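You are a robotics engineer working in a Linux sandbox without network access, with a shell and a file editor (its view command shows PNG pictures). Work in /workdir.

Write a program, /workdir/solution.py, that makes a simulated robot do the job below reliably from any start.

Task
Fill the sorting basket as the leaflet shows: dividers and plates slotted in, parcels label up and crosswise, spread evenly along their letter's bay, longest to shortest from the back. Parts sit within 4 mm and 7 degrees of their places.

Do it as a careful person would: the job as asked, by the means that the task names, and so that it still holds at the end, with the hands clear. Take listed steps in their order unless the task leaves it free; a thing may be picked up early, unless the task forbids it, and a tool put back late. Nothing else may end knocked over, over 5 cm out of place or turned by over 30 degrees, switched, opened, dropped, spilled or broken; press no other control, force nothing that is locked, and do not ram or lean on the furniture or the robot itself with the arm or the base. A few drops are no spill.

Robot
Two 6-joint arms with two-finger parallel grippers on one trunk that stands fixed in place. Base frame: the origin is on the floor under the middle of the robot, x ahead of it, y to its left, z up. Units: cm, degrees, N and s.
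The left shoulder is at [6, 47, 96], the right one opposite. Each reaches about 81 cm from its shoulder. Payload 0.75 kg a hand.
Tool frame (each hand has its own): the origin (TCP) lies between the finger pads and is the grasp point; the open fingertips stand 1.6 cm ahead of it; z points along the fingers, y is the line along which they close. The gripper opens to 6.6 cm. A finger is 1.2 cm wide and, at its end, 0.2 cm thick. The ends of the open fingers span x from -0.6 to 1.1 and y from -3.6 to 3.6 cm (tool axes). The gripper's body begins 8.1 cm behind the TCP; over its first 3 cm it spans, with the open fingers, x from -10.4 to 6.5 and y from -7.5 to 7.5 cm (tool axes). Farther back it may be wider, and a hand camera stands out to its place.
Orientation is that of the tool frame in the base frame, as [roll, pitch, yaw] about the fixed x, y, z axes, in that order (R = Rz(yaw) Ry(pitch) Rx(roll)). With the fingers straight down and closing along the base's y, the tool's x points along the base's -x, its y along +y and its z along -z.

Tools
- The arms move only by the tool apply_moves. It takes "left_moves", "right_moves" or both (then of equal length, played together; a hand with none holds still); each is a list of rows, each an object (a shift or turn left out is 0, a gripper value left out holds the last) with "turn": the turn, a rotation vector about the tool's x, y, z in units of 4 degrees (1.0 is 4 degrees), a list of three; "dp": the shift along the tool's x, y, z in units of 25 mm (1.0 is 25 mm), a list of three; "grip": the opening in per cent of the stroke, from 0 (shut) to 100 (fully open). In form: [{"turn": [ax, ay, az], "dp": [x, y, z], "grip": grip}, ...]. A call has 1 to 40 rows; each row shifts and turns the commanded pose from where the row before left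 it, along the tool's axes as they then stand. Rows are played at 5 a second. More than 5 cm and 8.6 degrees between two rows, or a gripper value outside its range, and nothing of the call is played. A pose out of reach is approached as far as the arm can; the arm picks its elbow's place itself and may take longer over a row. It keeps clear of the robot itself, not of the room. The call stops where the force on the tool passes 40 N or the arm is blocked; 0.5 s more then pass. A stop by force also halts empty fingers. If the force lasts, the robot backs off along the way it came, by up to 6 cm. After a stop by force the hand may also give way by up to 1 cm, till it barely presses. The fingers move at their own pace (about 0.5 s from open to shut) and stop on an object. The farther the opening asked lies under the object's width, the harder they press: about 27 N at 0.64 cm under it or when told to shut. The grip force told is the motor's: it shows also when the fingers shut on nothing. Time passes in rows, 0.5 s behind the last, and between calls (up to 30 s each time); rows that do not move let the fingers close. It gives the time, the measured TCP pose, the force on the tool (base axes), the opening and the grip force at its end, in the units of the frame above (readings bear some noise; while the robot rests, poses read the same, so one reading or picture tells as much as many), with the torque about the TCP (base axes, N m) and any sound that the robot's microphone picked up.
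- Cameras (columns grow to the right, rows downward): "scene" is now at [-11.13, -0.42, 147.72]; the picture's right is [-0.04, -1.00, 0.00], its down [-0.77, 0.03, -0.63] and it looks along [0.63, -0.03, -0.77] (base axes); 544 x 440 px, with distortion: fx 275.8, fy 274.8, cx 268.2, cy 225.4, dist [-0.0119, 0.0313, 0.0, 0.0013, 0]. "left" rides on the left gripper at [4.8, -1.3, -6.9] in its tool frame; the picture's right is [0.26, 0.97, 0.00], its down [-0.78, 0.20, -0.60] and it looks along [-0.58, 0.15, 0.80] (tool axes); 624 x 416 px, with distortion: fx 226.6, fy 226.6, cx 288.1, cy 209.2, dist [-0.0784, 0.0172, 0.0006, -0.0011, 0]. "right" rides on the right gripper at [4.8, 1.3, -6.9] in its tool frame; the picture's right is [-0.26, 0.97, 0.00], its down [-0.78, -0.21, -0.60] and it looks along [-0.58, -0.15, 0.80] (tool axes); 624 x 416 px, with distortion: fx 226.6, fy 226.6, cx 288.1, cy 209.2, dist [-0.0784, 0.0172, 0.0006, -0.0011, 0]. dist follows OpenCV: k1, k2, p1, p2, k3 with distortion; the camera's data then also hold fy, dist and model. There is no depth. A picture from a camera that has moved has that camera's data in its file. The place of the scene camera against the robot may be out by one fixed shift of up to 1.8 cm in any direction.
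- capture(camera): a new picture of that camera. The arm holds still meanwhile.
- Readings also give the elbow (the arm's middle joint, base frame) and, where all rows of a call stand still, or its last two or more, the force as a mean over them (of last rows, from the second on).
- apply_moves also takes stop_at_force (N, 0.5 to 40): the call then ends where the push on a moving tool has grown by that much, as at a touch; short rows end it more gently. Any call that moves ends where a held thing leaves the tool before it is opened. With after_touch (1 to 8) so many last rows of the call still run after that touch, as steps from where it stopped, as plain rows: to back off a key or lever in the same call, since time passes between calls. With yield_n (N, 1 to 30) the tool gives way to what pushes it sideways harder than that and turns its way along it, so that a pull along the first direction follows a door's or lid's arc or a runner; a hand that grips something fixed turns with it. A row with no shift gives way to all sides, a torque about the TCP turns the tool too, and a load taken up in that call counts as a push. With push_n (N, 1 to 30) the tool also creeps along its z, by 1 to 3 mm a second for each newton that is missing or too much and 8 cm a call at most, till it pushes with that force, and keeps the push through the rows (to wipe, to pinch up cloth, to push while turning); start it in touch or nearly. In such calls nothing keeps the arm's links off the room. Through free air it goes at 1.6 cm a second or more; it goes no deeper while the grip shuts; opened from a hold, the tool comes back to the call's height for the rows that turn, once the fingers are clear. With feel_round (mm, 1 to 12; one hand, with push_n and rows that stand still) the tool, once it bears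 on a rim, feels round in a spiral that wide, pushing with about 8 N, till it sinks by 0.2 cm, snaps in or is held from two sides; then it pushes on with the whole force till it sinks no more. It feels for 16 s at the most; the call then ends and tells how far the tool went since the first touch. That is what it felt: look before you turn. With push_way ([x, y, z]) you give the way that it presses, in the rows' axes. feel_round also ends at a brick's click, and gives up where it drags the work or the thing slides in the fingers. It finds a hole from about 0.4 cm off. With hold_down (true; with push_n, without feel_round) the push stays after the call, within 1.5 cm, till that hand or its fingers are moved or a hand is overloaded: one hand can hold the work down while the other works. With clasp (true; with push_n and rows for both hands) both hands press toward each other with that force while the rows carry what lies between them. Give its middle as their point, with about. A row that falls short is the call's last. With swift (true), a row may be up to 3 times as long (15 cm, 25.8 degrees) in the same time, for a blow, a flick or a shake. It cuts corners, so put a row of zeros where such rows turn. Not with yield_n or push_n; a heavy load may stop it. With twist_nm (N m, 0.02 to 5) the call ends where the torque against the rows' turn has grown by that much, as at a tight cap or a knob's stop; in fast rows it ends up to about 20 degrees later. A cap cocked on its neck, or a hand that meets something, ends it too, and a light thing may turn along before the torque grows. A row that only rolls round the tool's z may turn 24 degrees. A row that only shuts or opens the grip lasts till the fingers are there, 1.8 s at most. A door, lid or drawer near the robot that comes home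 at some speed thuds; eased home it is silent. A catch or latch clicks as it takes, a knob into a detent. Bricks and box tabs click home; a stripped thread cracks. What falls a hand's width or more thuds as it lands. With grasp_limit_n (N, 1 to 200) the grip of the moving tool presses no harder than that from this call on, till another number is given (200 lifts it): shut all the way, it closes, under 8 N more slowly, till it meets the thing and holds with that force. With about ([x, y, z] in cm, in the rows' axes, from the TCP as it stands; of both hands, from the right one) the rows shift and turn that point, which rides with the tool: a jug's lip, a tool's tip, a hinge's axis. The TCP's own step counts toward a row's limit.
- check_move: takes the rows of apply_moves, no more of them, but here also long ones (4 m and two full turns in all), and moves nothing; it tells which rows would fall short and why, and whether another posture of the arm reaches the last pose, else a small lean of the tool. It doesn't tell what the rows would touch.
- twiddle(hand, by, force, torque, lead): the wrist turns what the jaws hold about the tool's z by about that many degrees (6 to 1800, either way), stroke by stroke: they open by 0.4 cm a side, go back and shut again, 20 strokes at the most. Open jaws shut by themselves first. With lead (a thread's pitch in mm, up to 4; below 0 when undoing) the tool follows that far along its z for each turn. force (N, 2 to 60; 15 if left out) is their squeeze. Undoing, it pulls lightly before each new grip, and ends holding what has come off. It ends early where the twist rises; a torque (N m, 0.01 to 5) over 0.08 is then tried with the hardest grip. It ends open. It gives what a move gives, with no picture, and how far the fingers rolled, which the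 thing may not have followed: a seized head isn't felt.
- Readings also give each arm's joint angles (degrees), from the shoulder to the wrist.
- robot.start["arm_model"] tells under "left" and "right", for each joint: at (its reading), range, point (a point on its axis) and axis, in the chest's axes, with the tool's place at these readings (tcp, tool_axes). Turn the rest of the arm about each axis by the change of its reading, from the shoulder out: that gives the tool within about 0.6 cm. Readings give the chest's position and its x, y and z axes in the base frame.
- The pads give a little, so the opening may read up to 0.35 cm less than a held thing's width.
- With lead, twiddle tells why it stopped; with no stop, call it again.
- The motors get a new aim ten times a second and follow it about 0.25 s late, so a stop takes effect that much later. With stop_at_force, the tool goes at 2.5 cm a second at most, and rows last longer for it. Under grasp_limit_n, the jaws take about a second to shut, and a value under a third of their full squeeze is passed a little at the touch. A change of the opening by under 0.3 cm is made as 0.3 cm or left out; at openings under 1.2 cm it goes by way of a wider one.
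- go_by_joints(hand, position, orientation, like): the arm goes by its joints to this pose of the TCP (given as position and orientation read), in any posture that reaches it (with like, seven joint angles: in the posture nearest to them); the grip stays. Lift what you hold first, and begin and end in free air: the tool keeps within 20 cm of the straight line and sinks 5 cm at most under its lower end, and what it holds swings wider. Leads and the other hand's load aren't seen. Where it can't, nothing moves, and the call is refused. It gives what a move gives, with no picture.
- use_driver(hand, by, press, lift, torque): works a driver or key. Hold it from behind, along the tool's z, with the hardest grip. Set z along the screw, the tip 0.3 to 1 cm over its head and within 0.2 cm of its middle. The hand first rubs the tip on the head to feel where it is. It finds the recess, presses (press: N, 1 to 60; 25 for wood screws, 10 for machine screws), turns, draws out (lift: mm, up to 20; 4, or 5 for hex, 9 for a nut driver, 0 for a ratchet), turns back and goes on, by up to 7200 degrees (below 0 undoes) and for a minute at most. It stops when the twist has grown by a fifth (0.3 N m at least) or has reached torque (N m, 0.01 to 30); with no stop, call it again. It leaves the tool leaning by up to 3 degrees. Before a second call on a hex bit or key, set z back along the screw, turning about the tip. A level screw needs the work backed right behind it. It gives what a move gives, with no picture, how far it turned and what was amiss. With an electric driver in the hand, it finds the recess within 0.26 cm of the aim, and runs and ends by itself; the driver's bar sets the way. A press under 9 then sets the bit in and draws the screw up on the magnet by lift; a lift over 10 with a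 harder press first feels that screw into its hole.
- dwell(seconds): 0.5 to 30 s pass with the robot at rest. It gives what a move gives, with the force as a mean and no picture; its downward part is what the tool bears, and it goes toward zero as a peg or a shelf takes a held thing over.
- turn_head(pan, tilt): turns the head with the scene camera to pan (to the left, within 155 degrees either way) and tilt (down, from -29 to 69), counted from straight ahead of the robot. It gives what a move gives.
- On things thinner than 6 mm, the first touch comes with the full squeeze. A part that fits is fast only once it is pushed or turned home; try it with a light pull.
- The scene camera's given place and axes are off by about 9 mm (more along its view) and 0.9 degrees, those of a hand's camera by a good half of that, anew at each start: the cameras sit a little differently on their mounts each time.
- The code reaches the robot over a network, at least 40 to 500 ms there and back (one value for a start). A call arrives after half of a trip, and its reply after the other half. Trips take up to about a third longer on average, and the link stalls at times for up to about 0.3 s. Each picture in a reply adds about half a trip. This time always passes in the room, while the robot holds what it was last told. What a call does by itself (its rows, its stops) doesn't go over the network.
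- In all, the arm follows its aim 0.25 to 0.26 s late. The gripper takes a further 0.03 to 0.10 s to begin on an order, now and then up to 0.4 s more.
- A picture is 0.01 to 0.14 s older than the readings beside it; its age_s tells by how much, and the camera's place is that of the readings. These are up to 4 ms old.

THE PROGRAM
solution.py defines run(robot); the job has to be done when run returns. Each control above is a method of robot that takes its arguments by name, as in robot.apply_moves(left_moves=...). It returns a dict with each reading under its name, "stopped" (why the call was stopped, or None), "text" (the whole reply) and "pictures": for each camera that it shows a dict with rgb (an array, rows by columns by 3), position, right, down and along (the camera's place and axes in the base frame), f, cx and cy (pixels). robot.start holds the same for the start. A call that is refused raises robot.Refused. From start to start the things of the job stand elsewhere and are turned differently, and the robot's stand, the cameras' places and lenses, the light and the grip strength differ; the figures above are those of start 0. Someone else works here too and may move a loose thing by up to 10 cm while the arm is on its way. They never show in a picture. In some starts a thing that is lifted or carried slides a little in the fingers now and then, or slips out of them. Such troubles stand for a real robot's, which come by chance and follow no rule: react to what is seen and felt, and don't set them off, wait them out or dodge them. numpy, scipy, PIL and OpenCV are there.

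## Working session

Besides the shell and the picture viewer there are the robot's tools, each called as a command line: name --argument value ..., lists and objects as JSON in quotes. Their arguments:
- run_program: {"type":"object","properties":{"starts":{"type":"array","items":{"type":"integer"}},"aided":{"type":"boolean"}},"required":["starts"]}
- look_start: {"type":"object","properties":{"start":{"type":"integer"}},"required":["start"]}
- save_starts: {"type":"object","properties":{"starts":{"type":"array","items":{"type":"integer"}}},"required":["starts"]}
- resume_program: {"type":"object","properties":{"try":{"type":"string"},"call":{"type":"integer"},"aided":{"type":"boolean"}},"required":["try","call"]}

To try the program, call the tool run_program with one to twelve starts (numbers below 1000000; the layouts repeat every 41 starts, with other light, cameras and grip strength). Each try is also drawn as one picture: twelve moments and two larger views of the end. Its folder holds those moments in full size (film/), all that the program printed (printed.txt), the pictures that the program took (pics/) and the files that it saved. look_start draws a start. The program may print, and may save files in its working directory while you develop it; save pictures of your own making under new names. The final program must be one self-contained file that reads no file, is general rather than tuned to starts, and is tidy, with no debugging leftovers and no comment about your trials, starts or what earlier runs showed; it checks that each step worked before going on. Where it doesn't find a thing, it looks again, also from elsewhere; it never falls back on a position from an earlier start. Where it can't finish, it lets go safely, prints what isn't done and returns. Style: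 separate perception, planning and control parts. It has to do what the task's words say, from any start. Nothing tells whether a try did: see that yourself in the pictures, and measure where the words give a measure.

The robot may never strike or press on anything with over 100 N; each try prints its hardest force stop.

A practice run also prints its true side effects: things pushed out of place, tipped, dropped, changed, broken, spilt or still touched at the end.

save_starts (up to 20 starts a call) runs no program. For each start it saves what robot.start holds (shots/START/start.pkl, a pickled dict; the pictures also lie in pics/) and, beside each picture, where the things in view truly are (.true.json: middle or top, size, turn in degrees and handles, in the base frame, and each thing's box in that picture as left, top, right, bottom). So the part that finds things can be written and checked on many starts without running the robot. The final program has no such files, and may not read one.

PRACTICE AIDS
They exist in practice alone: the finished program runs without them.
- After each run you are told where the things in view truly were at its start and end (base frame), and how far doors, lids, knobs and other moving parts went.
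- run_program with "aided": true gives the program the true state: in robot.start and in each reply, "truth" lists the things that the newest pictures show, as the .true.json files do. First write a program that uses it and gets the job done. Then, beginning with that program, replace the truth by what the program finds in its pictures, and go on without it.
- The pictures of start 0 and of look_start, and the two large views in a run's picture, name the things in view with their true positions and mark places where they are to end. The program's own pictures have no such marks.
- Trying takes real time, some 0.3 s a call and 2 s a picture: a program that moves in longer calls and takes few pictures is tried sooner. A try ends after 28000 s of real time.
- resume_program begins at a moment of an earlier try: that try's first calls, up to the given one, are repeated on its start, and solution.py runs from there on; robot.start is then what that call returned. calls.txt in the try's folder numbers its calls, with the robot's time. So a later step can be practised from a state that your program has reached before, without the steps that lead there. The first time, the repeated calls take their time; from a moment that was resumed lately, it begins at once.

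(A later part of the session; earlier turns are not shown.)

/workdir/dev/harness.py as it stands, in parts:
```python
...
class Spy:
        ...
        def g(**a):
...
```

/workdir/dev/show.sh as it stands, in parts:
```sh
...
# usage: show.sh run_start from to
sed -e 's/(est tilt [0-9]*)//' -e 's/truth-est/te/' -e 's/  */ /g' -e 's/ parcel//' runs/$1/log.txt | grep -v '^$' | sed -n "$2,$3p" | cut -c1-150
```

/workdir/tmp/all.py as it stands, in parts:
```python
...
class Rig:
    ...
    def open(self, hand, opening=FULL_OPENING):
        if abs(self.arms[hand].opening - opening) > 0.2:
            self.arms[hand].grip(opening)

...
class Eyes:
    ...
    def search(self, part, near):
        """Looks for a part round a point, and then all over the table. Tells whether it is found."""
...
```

View /workdir/tmp/m.png

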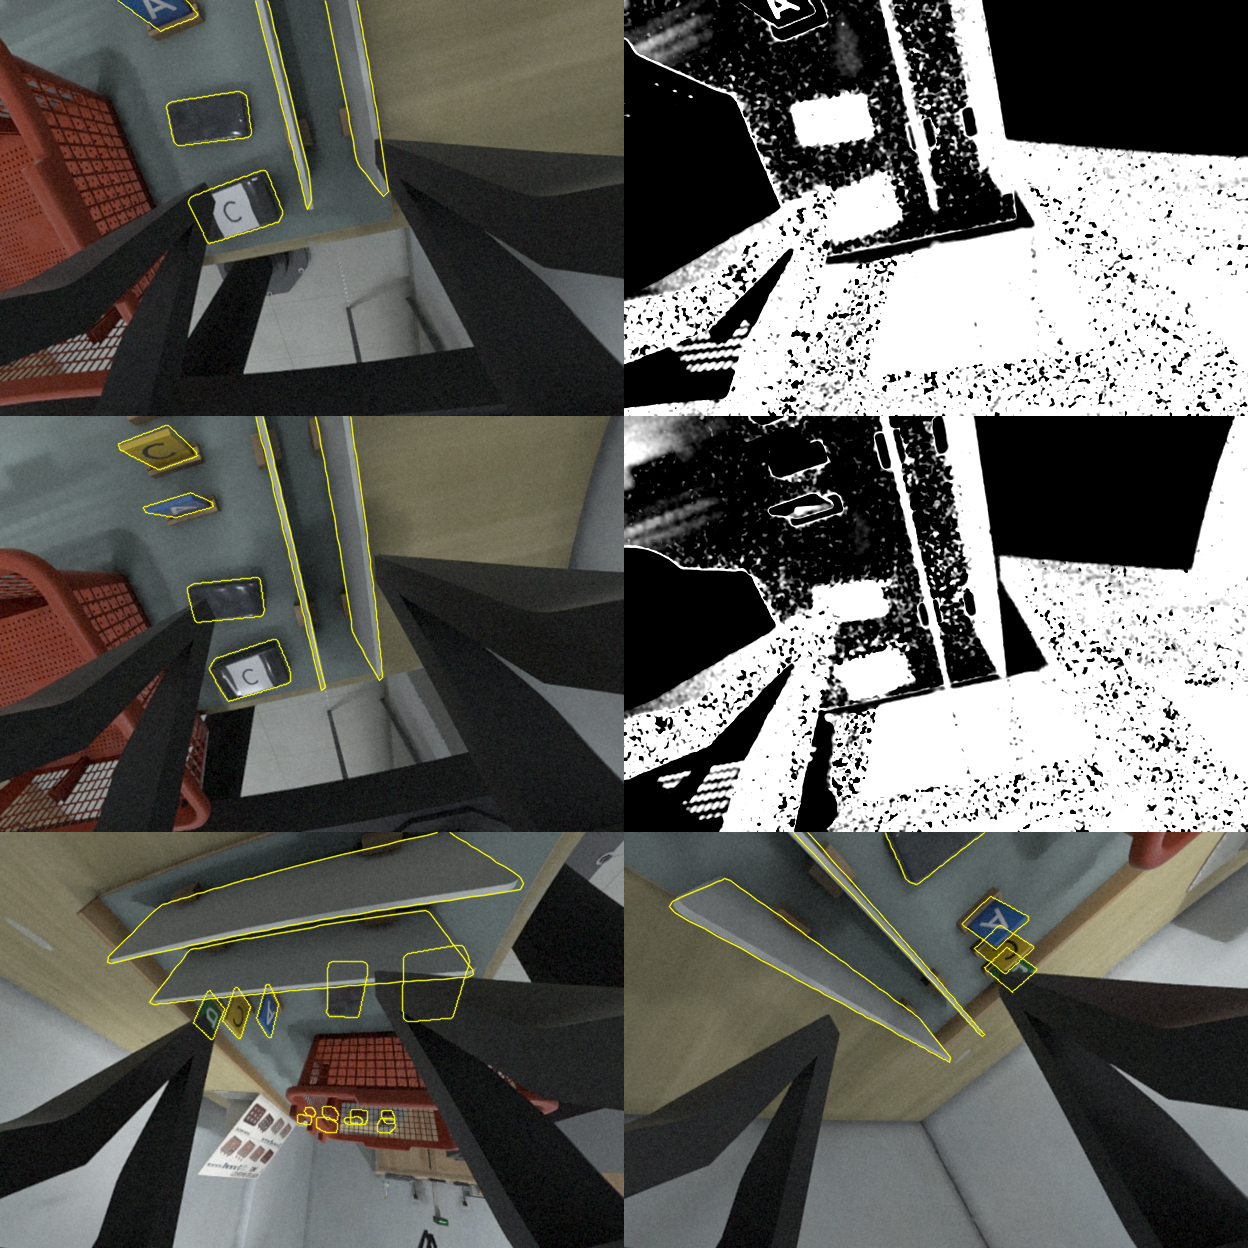

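```bash
cd /workdir && grep -n -E "^[a-z]|RESULT|MISS|EXC" runs/016_start0/log.txt | sed -e 's/(est tilt \([0-9]*\))/\1/' -e 's/truth-est/te/' -e 's/  */ /g' -e 's/ parcel//' | grep -v -E "missed|MISS 4.9" | sed -n 12,70p | cut -c1-130; grep -n -B7 -m1 "MISS 2.9" runs/016_start0/log.txt | cut -c1-150
```

```text
57: v110 RESULT plate B +0 [0. 0. 0. 0.] te [ 0.16 -0.01 0. ] yaw 0 tilt 0 0
58:plate C t=646 real 664 call 325 v111
59:slide to [-13. 0.15] t=646 real 666 call 325 v111
75: v121 RESULT plate C +1 [0. 0. 0. 0.] te [ 0.23 -0.05 0. ] yaw 0 tilt 0 0
76:thick t=724 real 756 call 387 v122
82: v125 RESULT thick +0 [ 0.03 -0.4 -0.01 -0.76] te [ 0.21 -0.01 0.01] yaw 2 tilt 0 0
117: v148 RESULT thick +0 [-0.01 -0.69 -0. -2.73] te [ 0.06 -0.07 0. ] yaw 2 tilt 0 0
150: v170 RESULT thick +0 [-0.06 -0.41 -0. -2.9 ] te [ 0.1 -0.02 0. ] yaw 1 tilt 0 0
176: v187 RESULT thick +0 [ 0.02 -0.57 -0. -0.41] te [ 0.15 -0.06 0. ] yaw 2 tilt 0 0
229:flat t=1343 real 1326 call 710 v221
241: v228 RESULT flat +0 [ 0.09 0.04 -0.01 -0.48] te [ 0.16 0.02 -0.04] yaw 0 tilt 0 0
242:tiny t=1416 real 1407 call 747 v229
246: MISS 2.9 0.0
255: MISS 2.9 0.0
265: MISS 2.9 0.0
274: MISS 2.9 0.0
286: v256 RESULT tiny +0 [11. 5.42 -0. 4.67] te [0.11 0. 0. ] yaw -2 tilt 0 0
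292: v260 RESULT tiny +0 [-0.16 0. 0. -1.43] te [ 0.22 0.08 -0. ] yaw -2 tilt 0 0
293:roll t=1669 real 1635 call 889 v261
301: v265 RESULT roll +0 [ 0.1 -0.07 0. -0.13] te [ 0.19 0.01 -0. ] yaw 1 tilt 0 0
302:long t=1716 real 1680 call 924 v266
317: v273 RESULT long +0 [ 0. -0. -0. -0.01] te [-0.01 -0.13 0. ] yaw 0 tilt 0 0
318:short t=1791 real 1758 call 960 v274
326: v277 RESULT short +0 [ 0.01 0.07 -0. 0.27] te [0.06 0.12 0. ] yaw -1 tilt 0 0
327:slim t=1828 real 1792 call 982 v278
335: v282 RESULT slim +0 [ 0.04 0.01 -0. -0.43] te [0.13 0.2 0. ] yaw -0 tilt 0 0
336:wide t=1860 real 1825 call 1002 v283
343: v286 RESULT wide +0 [-0.04 -0.22 -0. 0.72] te [ 0.07 -0.03 0. ] yaw 1 tilt 0 0
344:square t=1892 real 1858 call 1020 v287
356: v294 RESULT square +0 [-0.01 -0.03 0. -0.06] te [ 0.04 -0.12 -0. ] yaw 0 tilt 0 0
357:stubby t=1963 real 1940 call 1055 v295
369: v302 RESULT stubby +0 [15.29 17.6 -0.4 1.89] te [ 0.11 0.01 -0. ] yaw -1 tilt 0 0
376: v306 RESULT stubby +0 [ 0.16 0.01 -0. 0.85] te [ 0. -0.17 0. ] yaw -1 tilt 0 0
377:review t=2082 real 2073 call 1115 v307
378:left divider t=2082 real 2073 call 1115 v307
390: v313 RESULT left divider +0 [0. 0. 0. 0.] te [ -0.12 -11.3 -0. ] yaw -0 tilt 0 0
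391:thick t=2155 real 2143 call 1161 v314
394:review t=2176 real 2159 call 1168 v317
395:long t=2176 real 2159 call 1168 v317
402: v320 RESULT long +0 [-0.26 -0.1 0.03 1.75] te [-0.12 -0.39 -0.03] yaw -1 tilt 0 15
403:slide to [-7.95 4.09] t=2210 real 2198 call 1186 v321
410: EXC Trouble('something is in the way of the left arm')
414:slide to [-7.95 4.09] t=2280 real 2303 call 1230 v328
415: EXC Trouble('something is in the way of the left arm')
419:slide to [-7.95 4.09] t=2307 real 2331 call 1238 v329
420: EXC Trouble('something is in the way of the left arm')
424:slide to [-7.95 4.09] t=2334 real 2357 call 1246 v330
425: EXC Trouble('something is in the way of the left arm')
429:slide to [-7.95 4.09] t=2360 real 2383 call 1254 v331
430: EXC Trouble('something is in the way of the left arm')
434:slide to [-7.95 4.09] t=2387 real 2409 call 1262 v332
435: EXC Trouble('something is in the way of the left arm')
439:slide to [-7.95 4.09] t=2412 real 2435 call 1270 v333
446: EXC Trouble('something is in the way of the left arm')
450:slide to [-7.95 4.09] t=2478 real 2527 call 1321 v340
451: EXC Trouble('something is in the way of the left arm')
455:slide to [-7.95 4.09] t=2504 real 2553 call 1329 v341
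456: EXC Trouble('something is in the way of the left arm')
460:slide to [-7.95 4.09] t=2529 real 2582 call 1337 v343
239-  v226 grip moved 0.17 1 truth-est [ 0.2  -0.14  0.09] yaw -0 tilt 1 (est tilt 0)
240-  v227 grip moved 0.09 0 truth-est [ 0.26 -0.13  0.08] yaw -0 tilt 1 (est tilt 0)
241-  v228 RESULT flat parcel +0 [ 0.09  0.04 -0.01 -0.48] truth-est [ 0.16  0.02 -0.04] yaw 0 tilt 0 (est tilt 0)
242-tiny parcel t=1416 real 1407 call 747 v229
243- pick left axis y pad [1.4 0.  0.4] lean 10 tip 13 at [67.55 28.76 76.7 ]
244-  v229 confirm moved 0.10 0 truth-est [ 0.18 -0.18 -0.  ] yaw -1 tilt 0 (est tilt 0)
245-  STOP 756 stopped in row 1 (left hand): the held thing left the tool; the commanded pose is now the measured one
246:  MISS 2.9 0.0
```

```bash
cd /workdir && for s in 7 12; do echo == $s; grep -E "RESULT|MISS|peck|seated|SEARCHED|survey" runs/016_start$s/log.txt | sed -e 's/(est tilt \([0-9]*\))/\1/' -e 's/truth-est/te/' -e 's/  */ /g' -e 's/ parcel//' | cut -c1-110 | head -42; done
```

```text
== 7
survey t=127 real 195 call 55 v25 missing []
 seated [-0.08 0.14 0.14 0.24 -0.05 0.18]
 v34 RESULT left divider +0 [0. 0. 0. 0.] te [ 0.16 0.09 -0. ] yaw -0 tilt 0 0
 seated [-0.07 0.04 0.04 -0.1 0.02 0.04]
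 v38 RESULT right divider +0 [0. 0. 0. 0.] te [ 0.13 0.04 -0. ] yaw -0 tilt 0 0
 seated [-0.05 0.13 0.31 0.25 -0.66 0.24]
 v45 RESULT plate A +1 [0. 0. 0. 0.] te [0.05 0.02 0. ] yaw -0 tilt 0 0
 seated [-0.03 0.16 -0.01 0.5 -0.17 0.32]
 v50 RESULT plate B +1 [0. 0. 0. 0.] te [0.12 0. 0. ] yaw -0 tilt 0 0
 peck failed [-0.2 0.27 1.42 1.2 0.06 0.38]
 seated [ 0. 0.02 -0.01 0.1 0.03 -0.04]
 v55 RESULT plate C +1 [0. 0. 0. 0.] te [0.09 0.02 0. ] yaw 0 tilt 0 0
 v59 RESULT thick +0 [ 0.1 -0.55 -0.01 2.56] te [ 0.03 -0.02 0.01] yaw 1 tilt 0 0
 MISS 4.9 5.28
 SEARCHED [ 52.47 3.53 78.19 -0.02 -0. -87.84] te [ 0.04 -0.01 0.01] yaw 2 tilt 0 0 t=488 real 549 call 254 v6
 MISS 4.9 5.24
 SEARCHED [ 52.37 3.48 78.19 -0.02 0. -87.36] te [0.04 0.05 0.01] yaw 1 tilt 0 0 t=538 real 585 call 273 v72
 MISS 4.9 5.28
 SEARCHED [ 52.41 3.44 78.19 -0.03 0.01 -87.36] te [0.1 0.09 0.01] yaw 2 tilt 0 0 t=581 real 618 call 291 v78
 MISS 4.9 5.28
 SEARCHED [ 52.14 3.38 78.19 -0. -0.01 -85.81] te [0.07 0.04 0.01] yaw 2 tilt 0 0 t=626 real 650 call 310 v84
 v91 RESULT flat +0 [ 0.03 -0.22 -0.01 -0.3 ] te [ 0.03 -0.08 -0.04] yaw 0 tilt 0 0
 v96 RESULT tiny +0 [-26.69 23.28 -0.4 2.02] te [ 0.1 -0.07 0. ] yaw -2 tilt 0 0
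 v100 RESULT tiny +0 [-0.11 0.15 0. 1.7 ] te [-0.04 -0.01 -0. ] yaw -2 tilt 0 0
 v104 RESULT roll +0 [-0.02 -0. 0. 0.37] te [ 0.09 -0.06 -0. ] yaw -0 tilt 0 0
 v112 RESULT long +0 [ 0.14 -0.19 -0.01 0.58] te [ 0.07 -0.02 0.01] yaw 0 tilt 0 0
 v116 RESULT short +0 [ 0.05 -0.06 -0.01 -0.22] te [ 0.08 -0.06 0.01] yaw -1 tilt 0 0
 v120 RESULT slim +0 [-37.3 6.7 -0.4 2.47] te [ 0.1 -0.02 -0. ] yaw -0 tilt 0 0
 v124 RESULT slim +0 [ 0.14 0.04 -0. 1.48] te [0.05 0.01 0. ] yaw -0 tilt 0 0
 v128 RESULT wide +0 [-0.05 -0.18 0. 0.69] te [-0.03 -0. -0. ] yaw 1 tilt 0 0
 v137 RESULT square +0 [ 0. -0.16 0.01 0.18] te [-0.04 0.01 -0.01] yaw -0 tilt 0 0
 v147 RESULT stubby +0 [17.41 10.76 -0.4 1.55] te [-0.05 -0.03 0. ] yaw -2 tilt 0 0
 v151 RESULT stubby +0 [-0.11 0.08 0. -0.49] te [ 0.01 0.06 -0. ] yaw -1 tilt 0 0
== 12
survey t=147 real 208 call 55 v25 missing ['plate A']
 SEARCHED [ 44.85 -36.45 78.55 0. 0. -91.46] te [ 0.09 0.1 -0.05] yaw 2 tilt 0 0 t=272 real 301 call 91 v42
 seated [-0.02 0.04 -0.05 0.13 -0.09 -0.14]
 v45 RESULT left divider +0 [0. 0. 0. 0.] te [ 0.03 -0. -0. ] yaw 0 tilt 0 0
 seated [ 0.15 0. -0.06 0.13 -0.02 0.05]
 v49 RESULT right divider +0 [0. 0. 0. 0.] te [ 0.09 0.06 -0. ] yaw -0 tilt 0 0
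 seated [-0.13 0.01 0.22 -0.04 0.44 -0.03]
 v54 RESULT plate A +1 [0. 0. 0. 0.] te [ 0.05 -0.04 0. ] yaw -0 tilt 0 0
 seated [ 0.02 0.23 0.05 0.34 0.28 -0.02]
 v58 RESULT plate B +0 [0. 0. 0. 0.] te [-0.03 -0.02 0. ] yaw 0 tilt 0 0
 seated [-0.07 0.17 0.09 0.43 0.21 0.29]
 v62 RESULT plate C +0 [0. 0. 0. 0.] te [0.05 0.08 0. ] yaw 0 tilt 0 0
 v66 RESULT thick +0 [ 0.07 -0.18 -0.01 0.91] te [-0.06 -0.1 0.01] yaw 2 tilt 0 0
 v78 RESULT flat +0 [ 0.17 -0.17 -0.01 0.6 ] te [ 0.01 -0.11 -0.04] yaw 0 tilt 0 0
 v82 RESULT tiny +0 [-0.02 -0.02 0. -2.44] te [-0.07 0.02 -0. ] yaw -1 tilt 0 0
 v86 RESULT roll +0 [-0.01 -0.02 -0. -0.35] te [-0.02 -0.09 0. ] yaw 0 tilt 0 0
 v94 RESULT long +0 [ 0.1 -0.29 -0.01 0.25] te [-0.06 -0.07 0.01] yaw -0 tilt 0 0
 MISS 4.5 4.79
 SEARCHED [ 48.13 -9.04 77.7 0.06 0.04 -89.26] te [-0.03 -0.02 -0. ] yaw -1 tilt 0 0 t=843 real 855 call 354 v
 v104 RESULT long +0 [ 0.04 -0.39 -0. -0.62] te [-0.08 0.02 0. ] yaw -0 tilt 0 0
 MISS 4.5 4.81
 SEARCHED [ 48.32 -8.94 77.7 0.06 0.04 -90.17] te [-0.01 -0.02 -0. ] yaw -1 tilt 0 0 t=915 real 920 call 388 v
 v114 RESULT long +0 [-0.05 -0.44 0. -1.36] te [-0.01 0.05 -0. ] yaw -1 tilt 0 0
 v118 RESULT long +0 [-0.01 -0.41 0. -0.83] te [-0.06 0.06 -0. ] yaw -0 tilt 0 0
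 v122 RESULT long +0 [ 0.2 -0.47 0. -1.63] te [-0.09 0.08 -0. ] yaw -0 tilt 0 0
 v126 RESULT long +0 [ 0.02 -0.45 0. -1.76] te [-0.03 0.08 -0. ] yaw -0 tilt 0 0
 v130 RESULT long +0 [ 0.09 -0.46 0. -0.76] te [-0.01 0.05 -0. ] yaw -0 tilt 0 0
 v134 RESULT long +0 [ 0.04 -0.46 0. -2.08] te [-0.03 0.02 -0. ] yaw 0 tilt 0 0
 v138 RESULT long +0 [-0.2 -0.39 0. -2.43] te [-0.07 0.07 -0. ] yaw -1 tilt 0 0
 v142 RESULT long +0 [-0.05 -0.46 0. -0.95] te [-0.01 0.03 -0. ] yaw 0 tilt 0 0
 v146 RESULT short +0 [ 0.11 -0.17 -0.01 1. ] te [-0.05 0.05 0.01] yaw -1 tilt 0 0
 v150 RESULT slim +0 [ -39.21 9.68 -0.4 -178.77] te [-0.06 -0.07 0. ] yaw -0 tilt 0 0
 v154 RESULT slim +0 [0.11 0.16 0. 0.33] te [ 0.01 0.02 -0. ] yaw -0 tilt 0 0
 v158 RESULT wide +0 [-0.08 0.08 -0.01 -1.13] te [ 0.03 -0.06 0.01] yaw 1 tilt 0 0
 v167 RESULT square +0 [ 0.22 -0.3 0.01 -0.35] te [-0.02 0.07 -0.01] yaw 0 tilt 0 0
 v171 RESULT square +0 [ 0.12 -0.04 0. 1.18] te [ 0.03 -0.13 -0. ] yaw -0 tilt 0 0
 v175 RESULT long +0 [-0.01 -0.33 0. -0.77] te [-0.06 0.06 -0. ] yaw -0 tilt 0 0
```

```bash
cd /workdir && cat > dev/puts.py <<'EOF'
import sys,re,glob
rows=[]
for f in sum((sorted(glob.glob('/workdir/runs/%s/log.txt'%a)) for a in sys.argv[1:]),[]):
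    put=grip=None
    for l in open(f):
        if l.startswith(' put'): put=l
        if ' grip ' in l: grip=l
        m=re.search(r'RESULT (\w+) parcel \+\d \[(.*?)\]',l)
        if m and put:
            e=[float(x) for x in m.group(2).split()]
            if abs(e[0])<2 and abs(e[1])<2:
                pad=re.search(r'pad \[(.*?)\] lean (\d+) tip (\d+)',put);g=re.search(r'truth-est \[(.*?)\]',grip);t=re.search(r'truth-est \[(.*?)\]',l)
                d=[round(float(a)-float(b),2) for a,b in zip(g.group(1).split(),t.group(1).split())] if g and t else None
                rows.append((m.group(1),int(pad.group(3)),put.split()[1][0],'padz',pad.group(1).split()[2],'landed x',e[1],'y',-e[0],'inhand',d,'unseen' in grip,f.split('/')[3][4:]))
            put=None
for r in sorted(rows): print(*r)
EOF
python3 dev/puts.py '016*' | awk '$2>0' | grep -v "flat.*start20" | cut -c1-110;  grep -E -A6 "^ then.*tip [12][0-9]" runs/015_start9/log.txt | grep -E "then|RESULT|at put" | cut -c1-100
```

```text
flat 13 l padz 0.37 landed x -0.17 y -0.17 inhand [0.05, -0.04, 0.14] False start12
flat 25 l padz 0.49 landed x -0.22 y -0.03 inhand [0.11, -0.01, 0.14] False start7
long 13 r padz -0.05 landed x -0.25 y -0.14 inhand [0.0, -0.07, -0.05] False start20
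long 13 r padz 0.06 landed x -0.29 y -0.1 inhand [-0.02, -0.08, -0.01] False start12
long 13 r padz 0.07 landed x -0.39 y -0.0 inhand [-0.12, 0.09, -0.01] True start20
long 13 r padz 0.1 landed x -0.39 y -0.04 inhand [-0.13, 0.0, -0.13] False start12
long 13 r padz 0.28 landed x -0.38 y 0.01 inhand [-0.15, 0.01, 0.0] False start20
long 13 r padz 0.35 landed x -0.48 y -0.01 inhand [-0.11, 0.12, -0.08] False start20
long 13 r padz 0.35 landed x -0.24 y 0.05 inhand [-0.01, -0.05, -0.24] True start20
long 13 r padz 0.38 landed x -0.46 y -0.09 inhand [-0.23, -0.02, -0.19] False start12
long 13 r padz 0.38 landed x -0.39 y 0.2 inhand [-0.14, -0.01, -0.14] False start12
long 13 r padz 0.38 landed x -0.19 y -0.14 inhand [-0.03, -0.05, 0.02] False start7
long 13 r padz 0.38 landed x -0.1 y 0.26 inhand [0.24, 0.28, -0.34] True start0
long 13 r padz 0.4 landed x -0.46 y 0.05 inhand [-0.15, 0.07, -0.14] False start12
long 13 r padz 0.4 landed x -0.41 y 0.01 inhand [-0.13, -0.03, -0.11] False start12
long 13 r padz 0.44 landed x -0.46 y -0.08 inhand [-0.19, -0.01, 0.01] False start20
long 13 r padz 0.44 landed x -0.44 y 0.05 inhand [-0.11, -0.01, -0.12] False start12
long 13 r padz 0.46 landed x -0.47 y -0.2 inhand [-0.05, -0.1, -0.19] False start12
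long 13 r padz 0.49 landed x -0.46 y -0.04 inhand [-0.11, 0.0, -0.16] False start12
long 13 r padz 0.49 landed x -0.45 y -0.02 inhand [-0.18, -0.02, -0.14] False start12
long 13 r padz 0.52 landed x -0.33 y 0.01 inhand [-0.16, -0.07, -0.09] False start12
long 25 r padz -0.03 landed x -0.0 y -0.0 inhand [0.08, -0.04, -0.05] False start0
roll 7 l padz 0.42 landed x -0.02 y 0.01 inhand [0.08, 0.01, 0.01] False start12
short 13 l padz 0.38 landed x -0.17 y -0.11 inhand [0.03, -0.2, 0.19] False start12
short 13 l padz 0.42 landed x -0.06 y -0.05 inhand [-0.02, 0.0, 0.13] False start7
slim 13 l padz 0.31 landed x 0.16 y -0.11 inhand [0.09, -0.07, -0.01] False start12
slim 13 l padz 0.32 landed x 0.01 y -0.04 inhand [0.0, -0.2, -0.0] False start0
slim 13 l padz 0.37 landed x 0.04 y -0.14 inhand [0.09, -0.07, 0.14] False start7
slim 13 r padz 0.42 landed x 0.02 y -0.11 inhand [0.03, -0.16, 0.15] False start20
stubby 7 r padz 0.28 landed x 0.08 y 0.11 inhand [-0.09, 0.11, 0.14] False start7
stubby 7 r padz 0.37 landed x 0.07 y 0.2 inhand [0.09, 0.13, 0.15] False start20
stubby 7 r padz 0.51 landed x 0.01 y -0.16 inhand [0.05, -0.11, 0.03] False start0
thick 13 l padz 0.89 landed x -0.57 y -0.02 inhand [-0.24, 0.16, 0.1] False start0
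thick 13 l padz 1.02 landed x -0.69 y 0.01 inhand [-0.25, 0.03, 0.11] False start0
thick 19 l padz -0.02 landed x -0.55 y -0.1 inhand [0.1, -0.25, 0.21] False start7
thick 19 l padz 0.07 landed x -0.41 y 0.06 inhand [0.21, -0.07, -0.23] True start0
thick 19 l padz 0.25 landed x -0.4 y -0.03 inhand [0.13, -0.06, 0.08] True start0
thick 19 l padz 0.33 landed x -0.18 y -0.07 inhand [0.12, -0.06, 0.11] False start12
thick 25 l padz -0.01 landed x -0.01 y 0.0 inhand [-0.06, 0.06, 0.0] True start20
tiny 13 l padz 0.46 landed x 0.15 y 0.11 inhand [0.04, 0.24, 0.22] False start7
tiny 13 l padz 0.59 landed x 0.02 y 0.26 inhand [-0.01, 0.44, 0.29] False start20
tiny 19 l padz 0.35 landed x -0.02 y 0.02 inhand [-0.06, 0.13, 0.15] False start12
tiny 19 l padz 0.45 landed x 0.0 y 0.16 inhand [-0.03, 0.14, 0.27] False start0
wide 13 r padz 0.28 landed x -0.18 y 0.05 inhand [-0.01, -0.01, 0.0] False start7
wide 13 r padz 0.33 landed x 0.06 y 0.0 inhand [0.01, 0.03, 0.1] False start20
wide 13 r padz 0.44 landed x -0.22 y 0.04 inhand [0.07, 0.03, 0.08] False start0
wide 13 r padz 0.51 landed x 0.08 y 0.08 inhand [0.06, 0.08, -0.14] False start12
 then left axis y pad [0.08 0.   0.11] lean 0 tip 13 at [48.71 15.41 78.2 ]
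  at put [ 0.2  -0.01  0.15] [-0.   -0.03  0.06]
  v62 RESULT truth-est [-0.18  0.1   0.  ] yaw 2 tilt 0 (est tilt 0) floor 322 lead 16 [ 0.03 -0.01 
 then left axis y pad [0.01 0.   0.5 ] lean 0 tip 19 at [30.51 15.05 77.1 ]
  at put [ 0.57 -0.14 -0.38] [ 0.   -0.02  0.16]
  v78 RESULT truth-est [ 0.11 -0.21 -0.  ] yaw -0 tilt 0 (est tilt 0) floor 226 lead 10 [ 0.03  0.02
 then left axis y pad [0.08 0.   0.39] lean 0 tip 13 at [32.29  3.88 77.2 ]
  at put [-0.02 -0.1  -0.22] [ 0.05 -0.02  0.13]
  v99 RESULT truth-est [0.17 0.15 0.  ] yaw 1 tilt 0 (est tilt 0) floor 412 lead 4 [ 0.02  0.11  0.0
 then right axis y pad [-2.03  0.    0.37] lean 10 tip 13 at [48.34 -7.15 77.5 ]
  at put [-0.02 -0.05  0.1 ] [ 0.03 -0.01  0.02]
  v106 RESULT truth-est [ 0.01 -0.12  0.  ] yaw -0 tilt 0 (est tilt 0) floor 240 lead 1 [ 0.05  0.06
 then left axis y pad [0.75 0.   0.41] lean 20 tip 13 at [32.4  -7.27 77.6 ]
  at put [0.19 0.26 0.27] [ 0.03 -0.06  0.2 ]
  v129 RESULT truth-est [ 0.18 -0.39 -0.  ] yaw -0 tilt 0 (est tilt 0) floor 212 lead 18 [ 0.01  0.0
```

```bash
cd /workdir && wc -l src/*.py dev/*.py dev/*.sh
```

```text
   134 src/10_geometry.py
   147 src/20_robot.py
   119 src/30_kit.py
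   108 src/35_world.py
   179 src/40_views.py
   219 src/42_basket.py
   321 src/44_parts.py
    75 src/50_routes.py
   330 src/52_grips.py
    73 src/54_basket_plans.py
   147 src/60_arm.py
    84 src/62_rig.py
   188 src/63_eyes.py
   193 src/64_handling.py
   137 src/70_job.py
    60 dev/aid.py
    83 dev/base.py
    20 dev/carve.py
    21 dev/crop.py
    19 dev/e1.py
     1 dev/e10.py
    22 dev/e2.py
    45 dev/e3.py
    16 dev/e4.py
    21 dev/e5.py
     8 dev/e6.py
    19 dev/e7.py
    29 dev/e8.py
    29 dev/e9.py
     7 dev/ed.py
    23 dev/fake.py
    19 dev/fric.py
    31 dev/geo.py
    33 dev/harness.py
    66 dev/hooks.py
    29 dev/kfit.py
    27 dev/kfit2.py
    21 dev/kfit3.py
    18 dev/kin0.py
    38 dev/lat0.py
    37 dev/lat1.py
    25 dev/leaf.py
    17 dev/leaf2.py
    40 dev/leaf3.py
    60 dev/lib.py
    10 dev/plot.py
    16 dev/puts.py
    15 dev/t1.py
    37 dev/t2.py
    14 dev/t3.py
    11 dev/truth.py
     2 dev/mk.sh
     3 dev/show.sh
  3446 total
```

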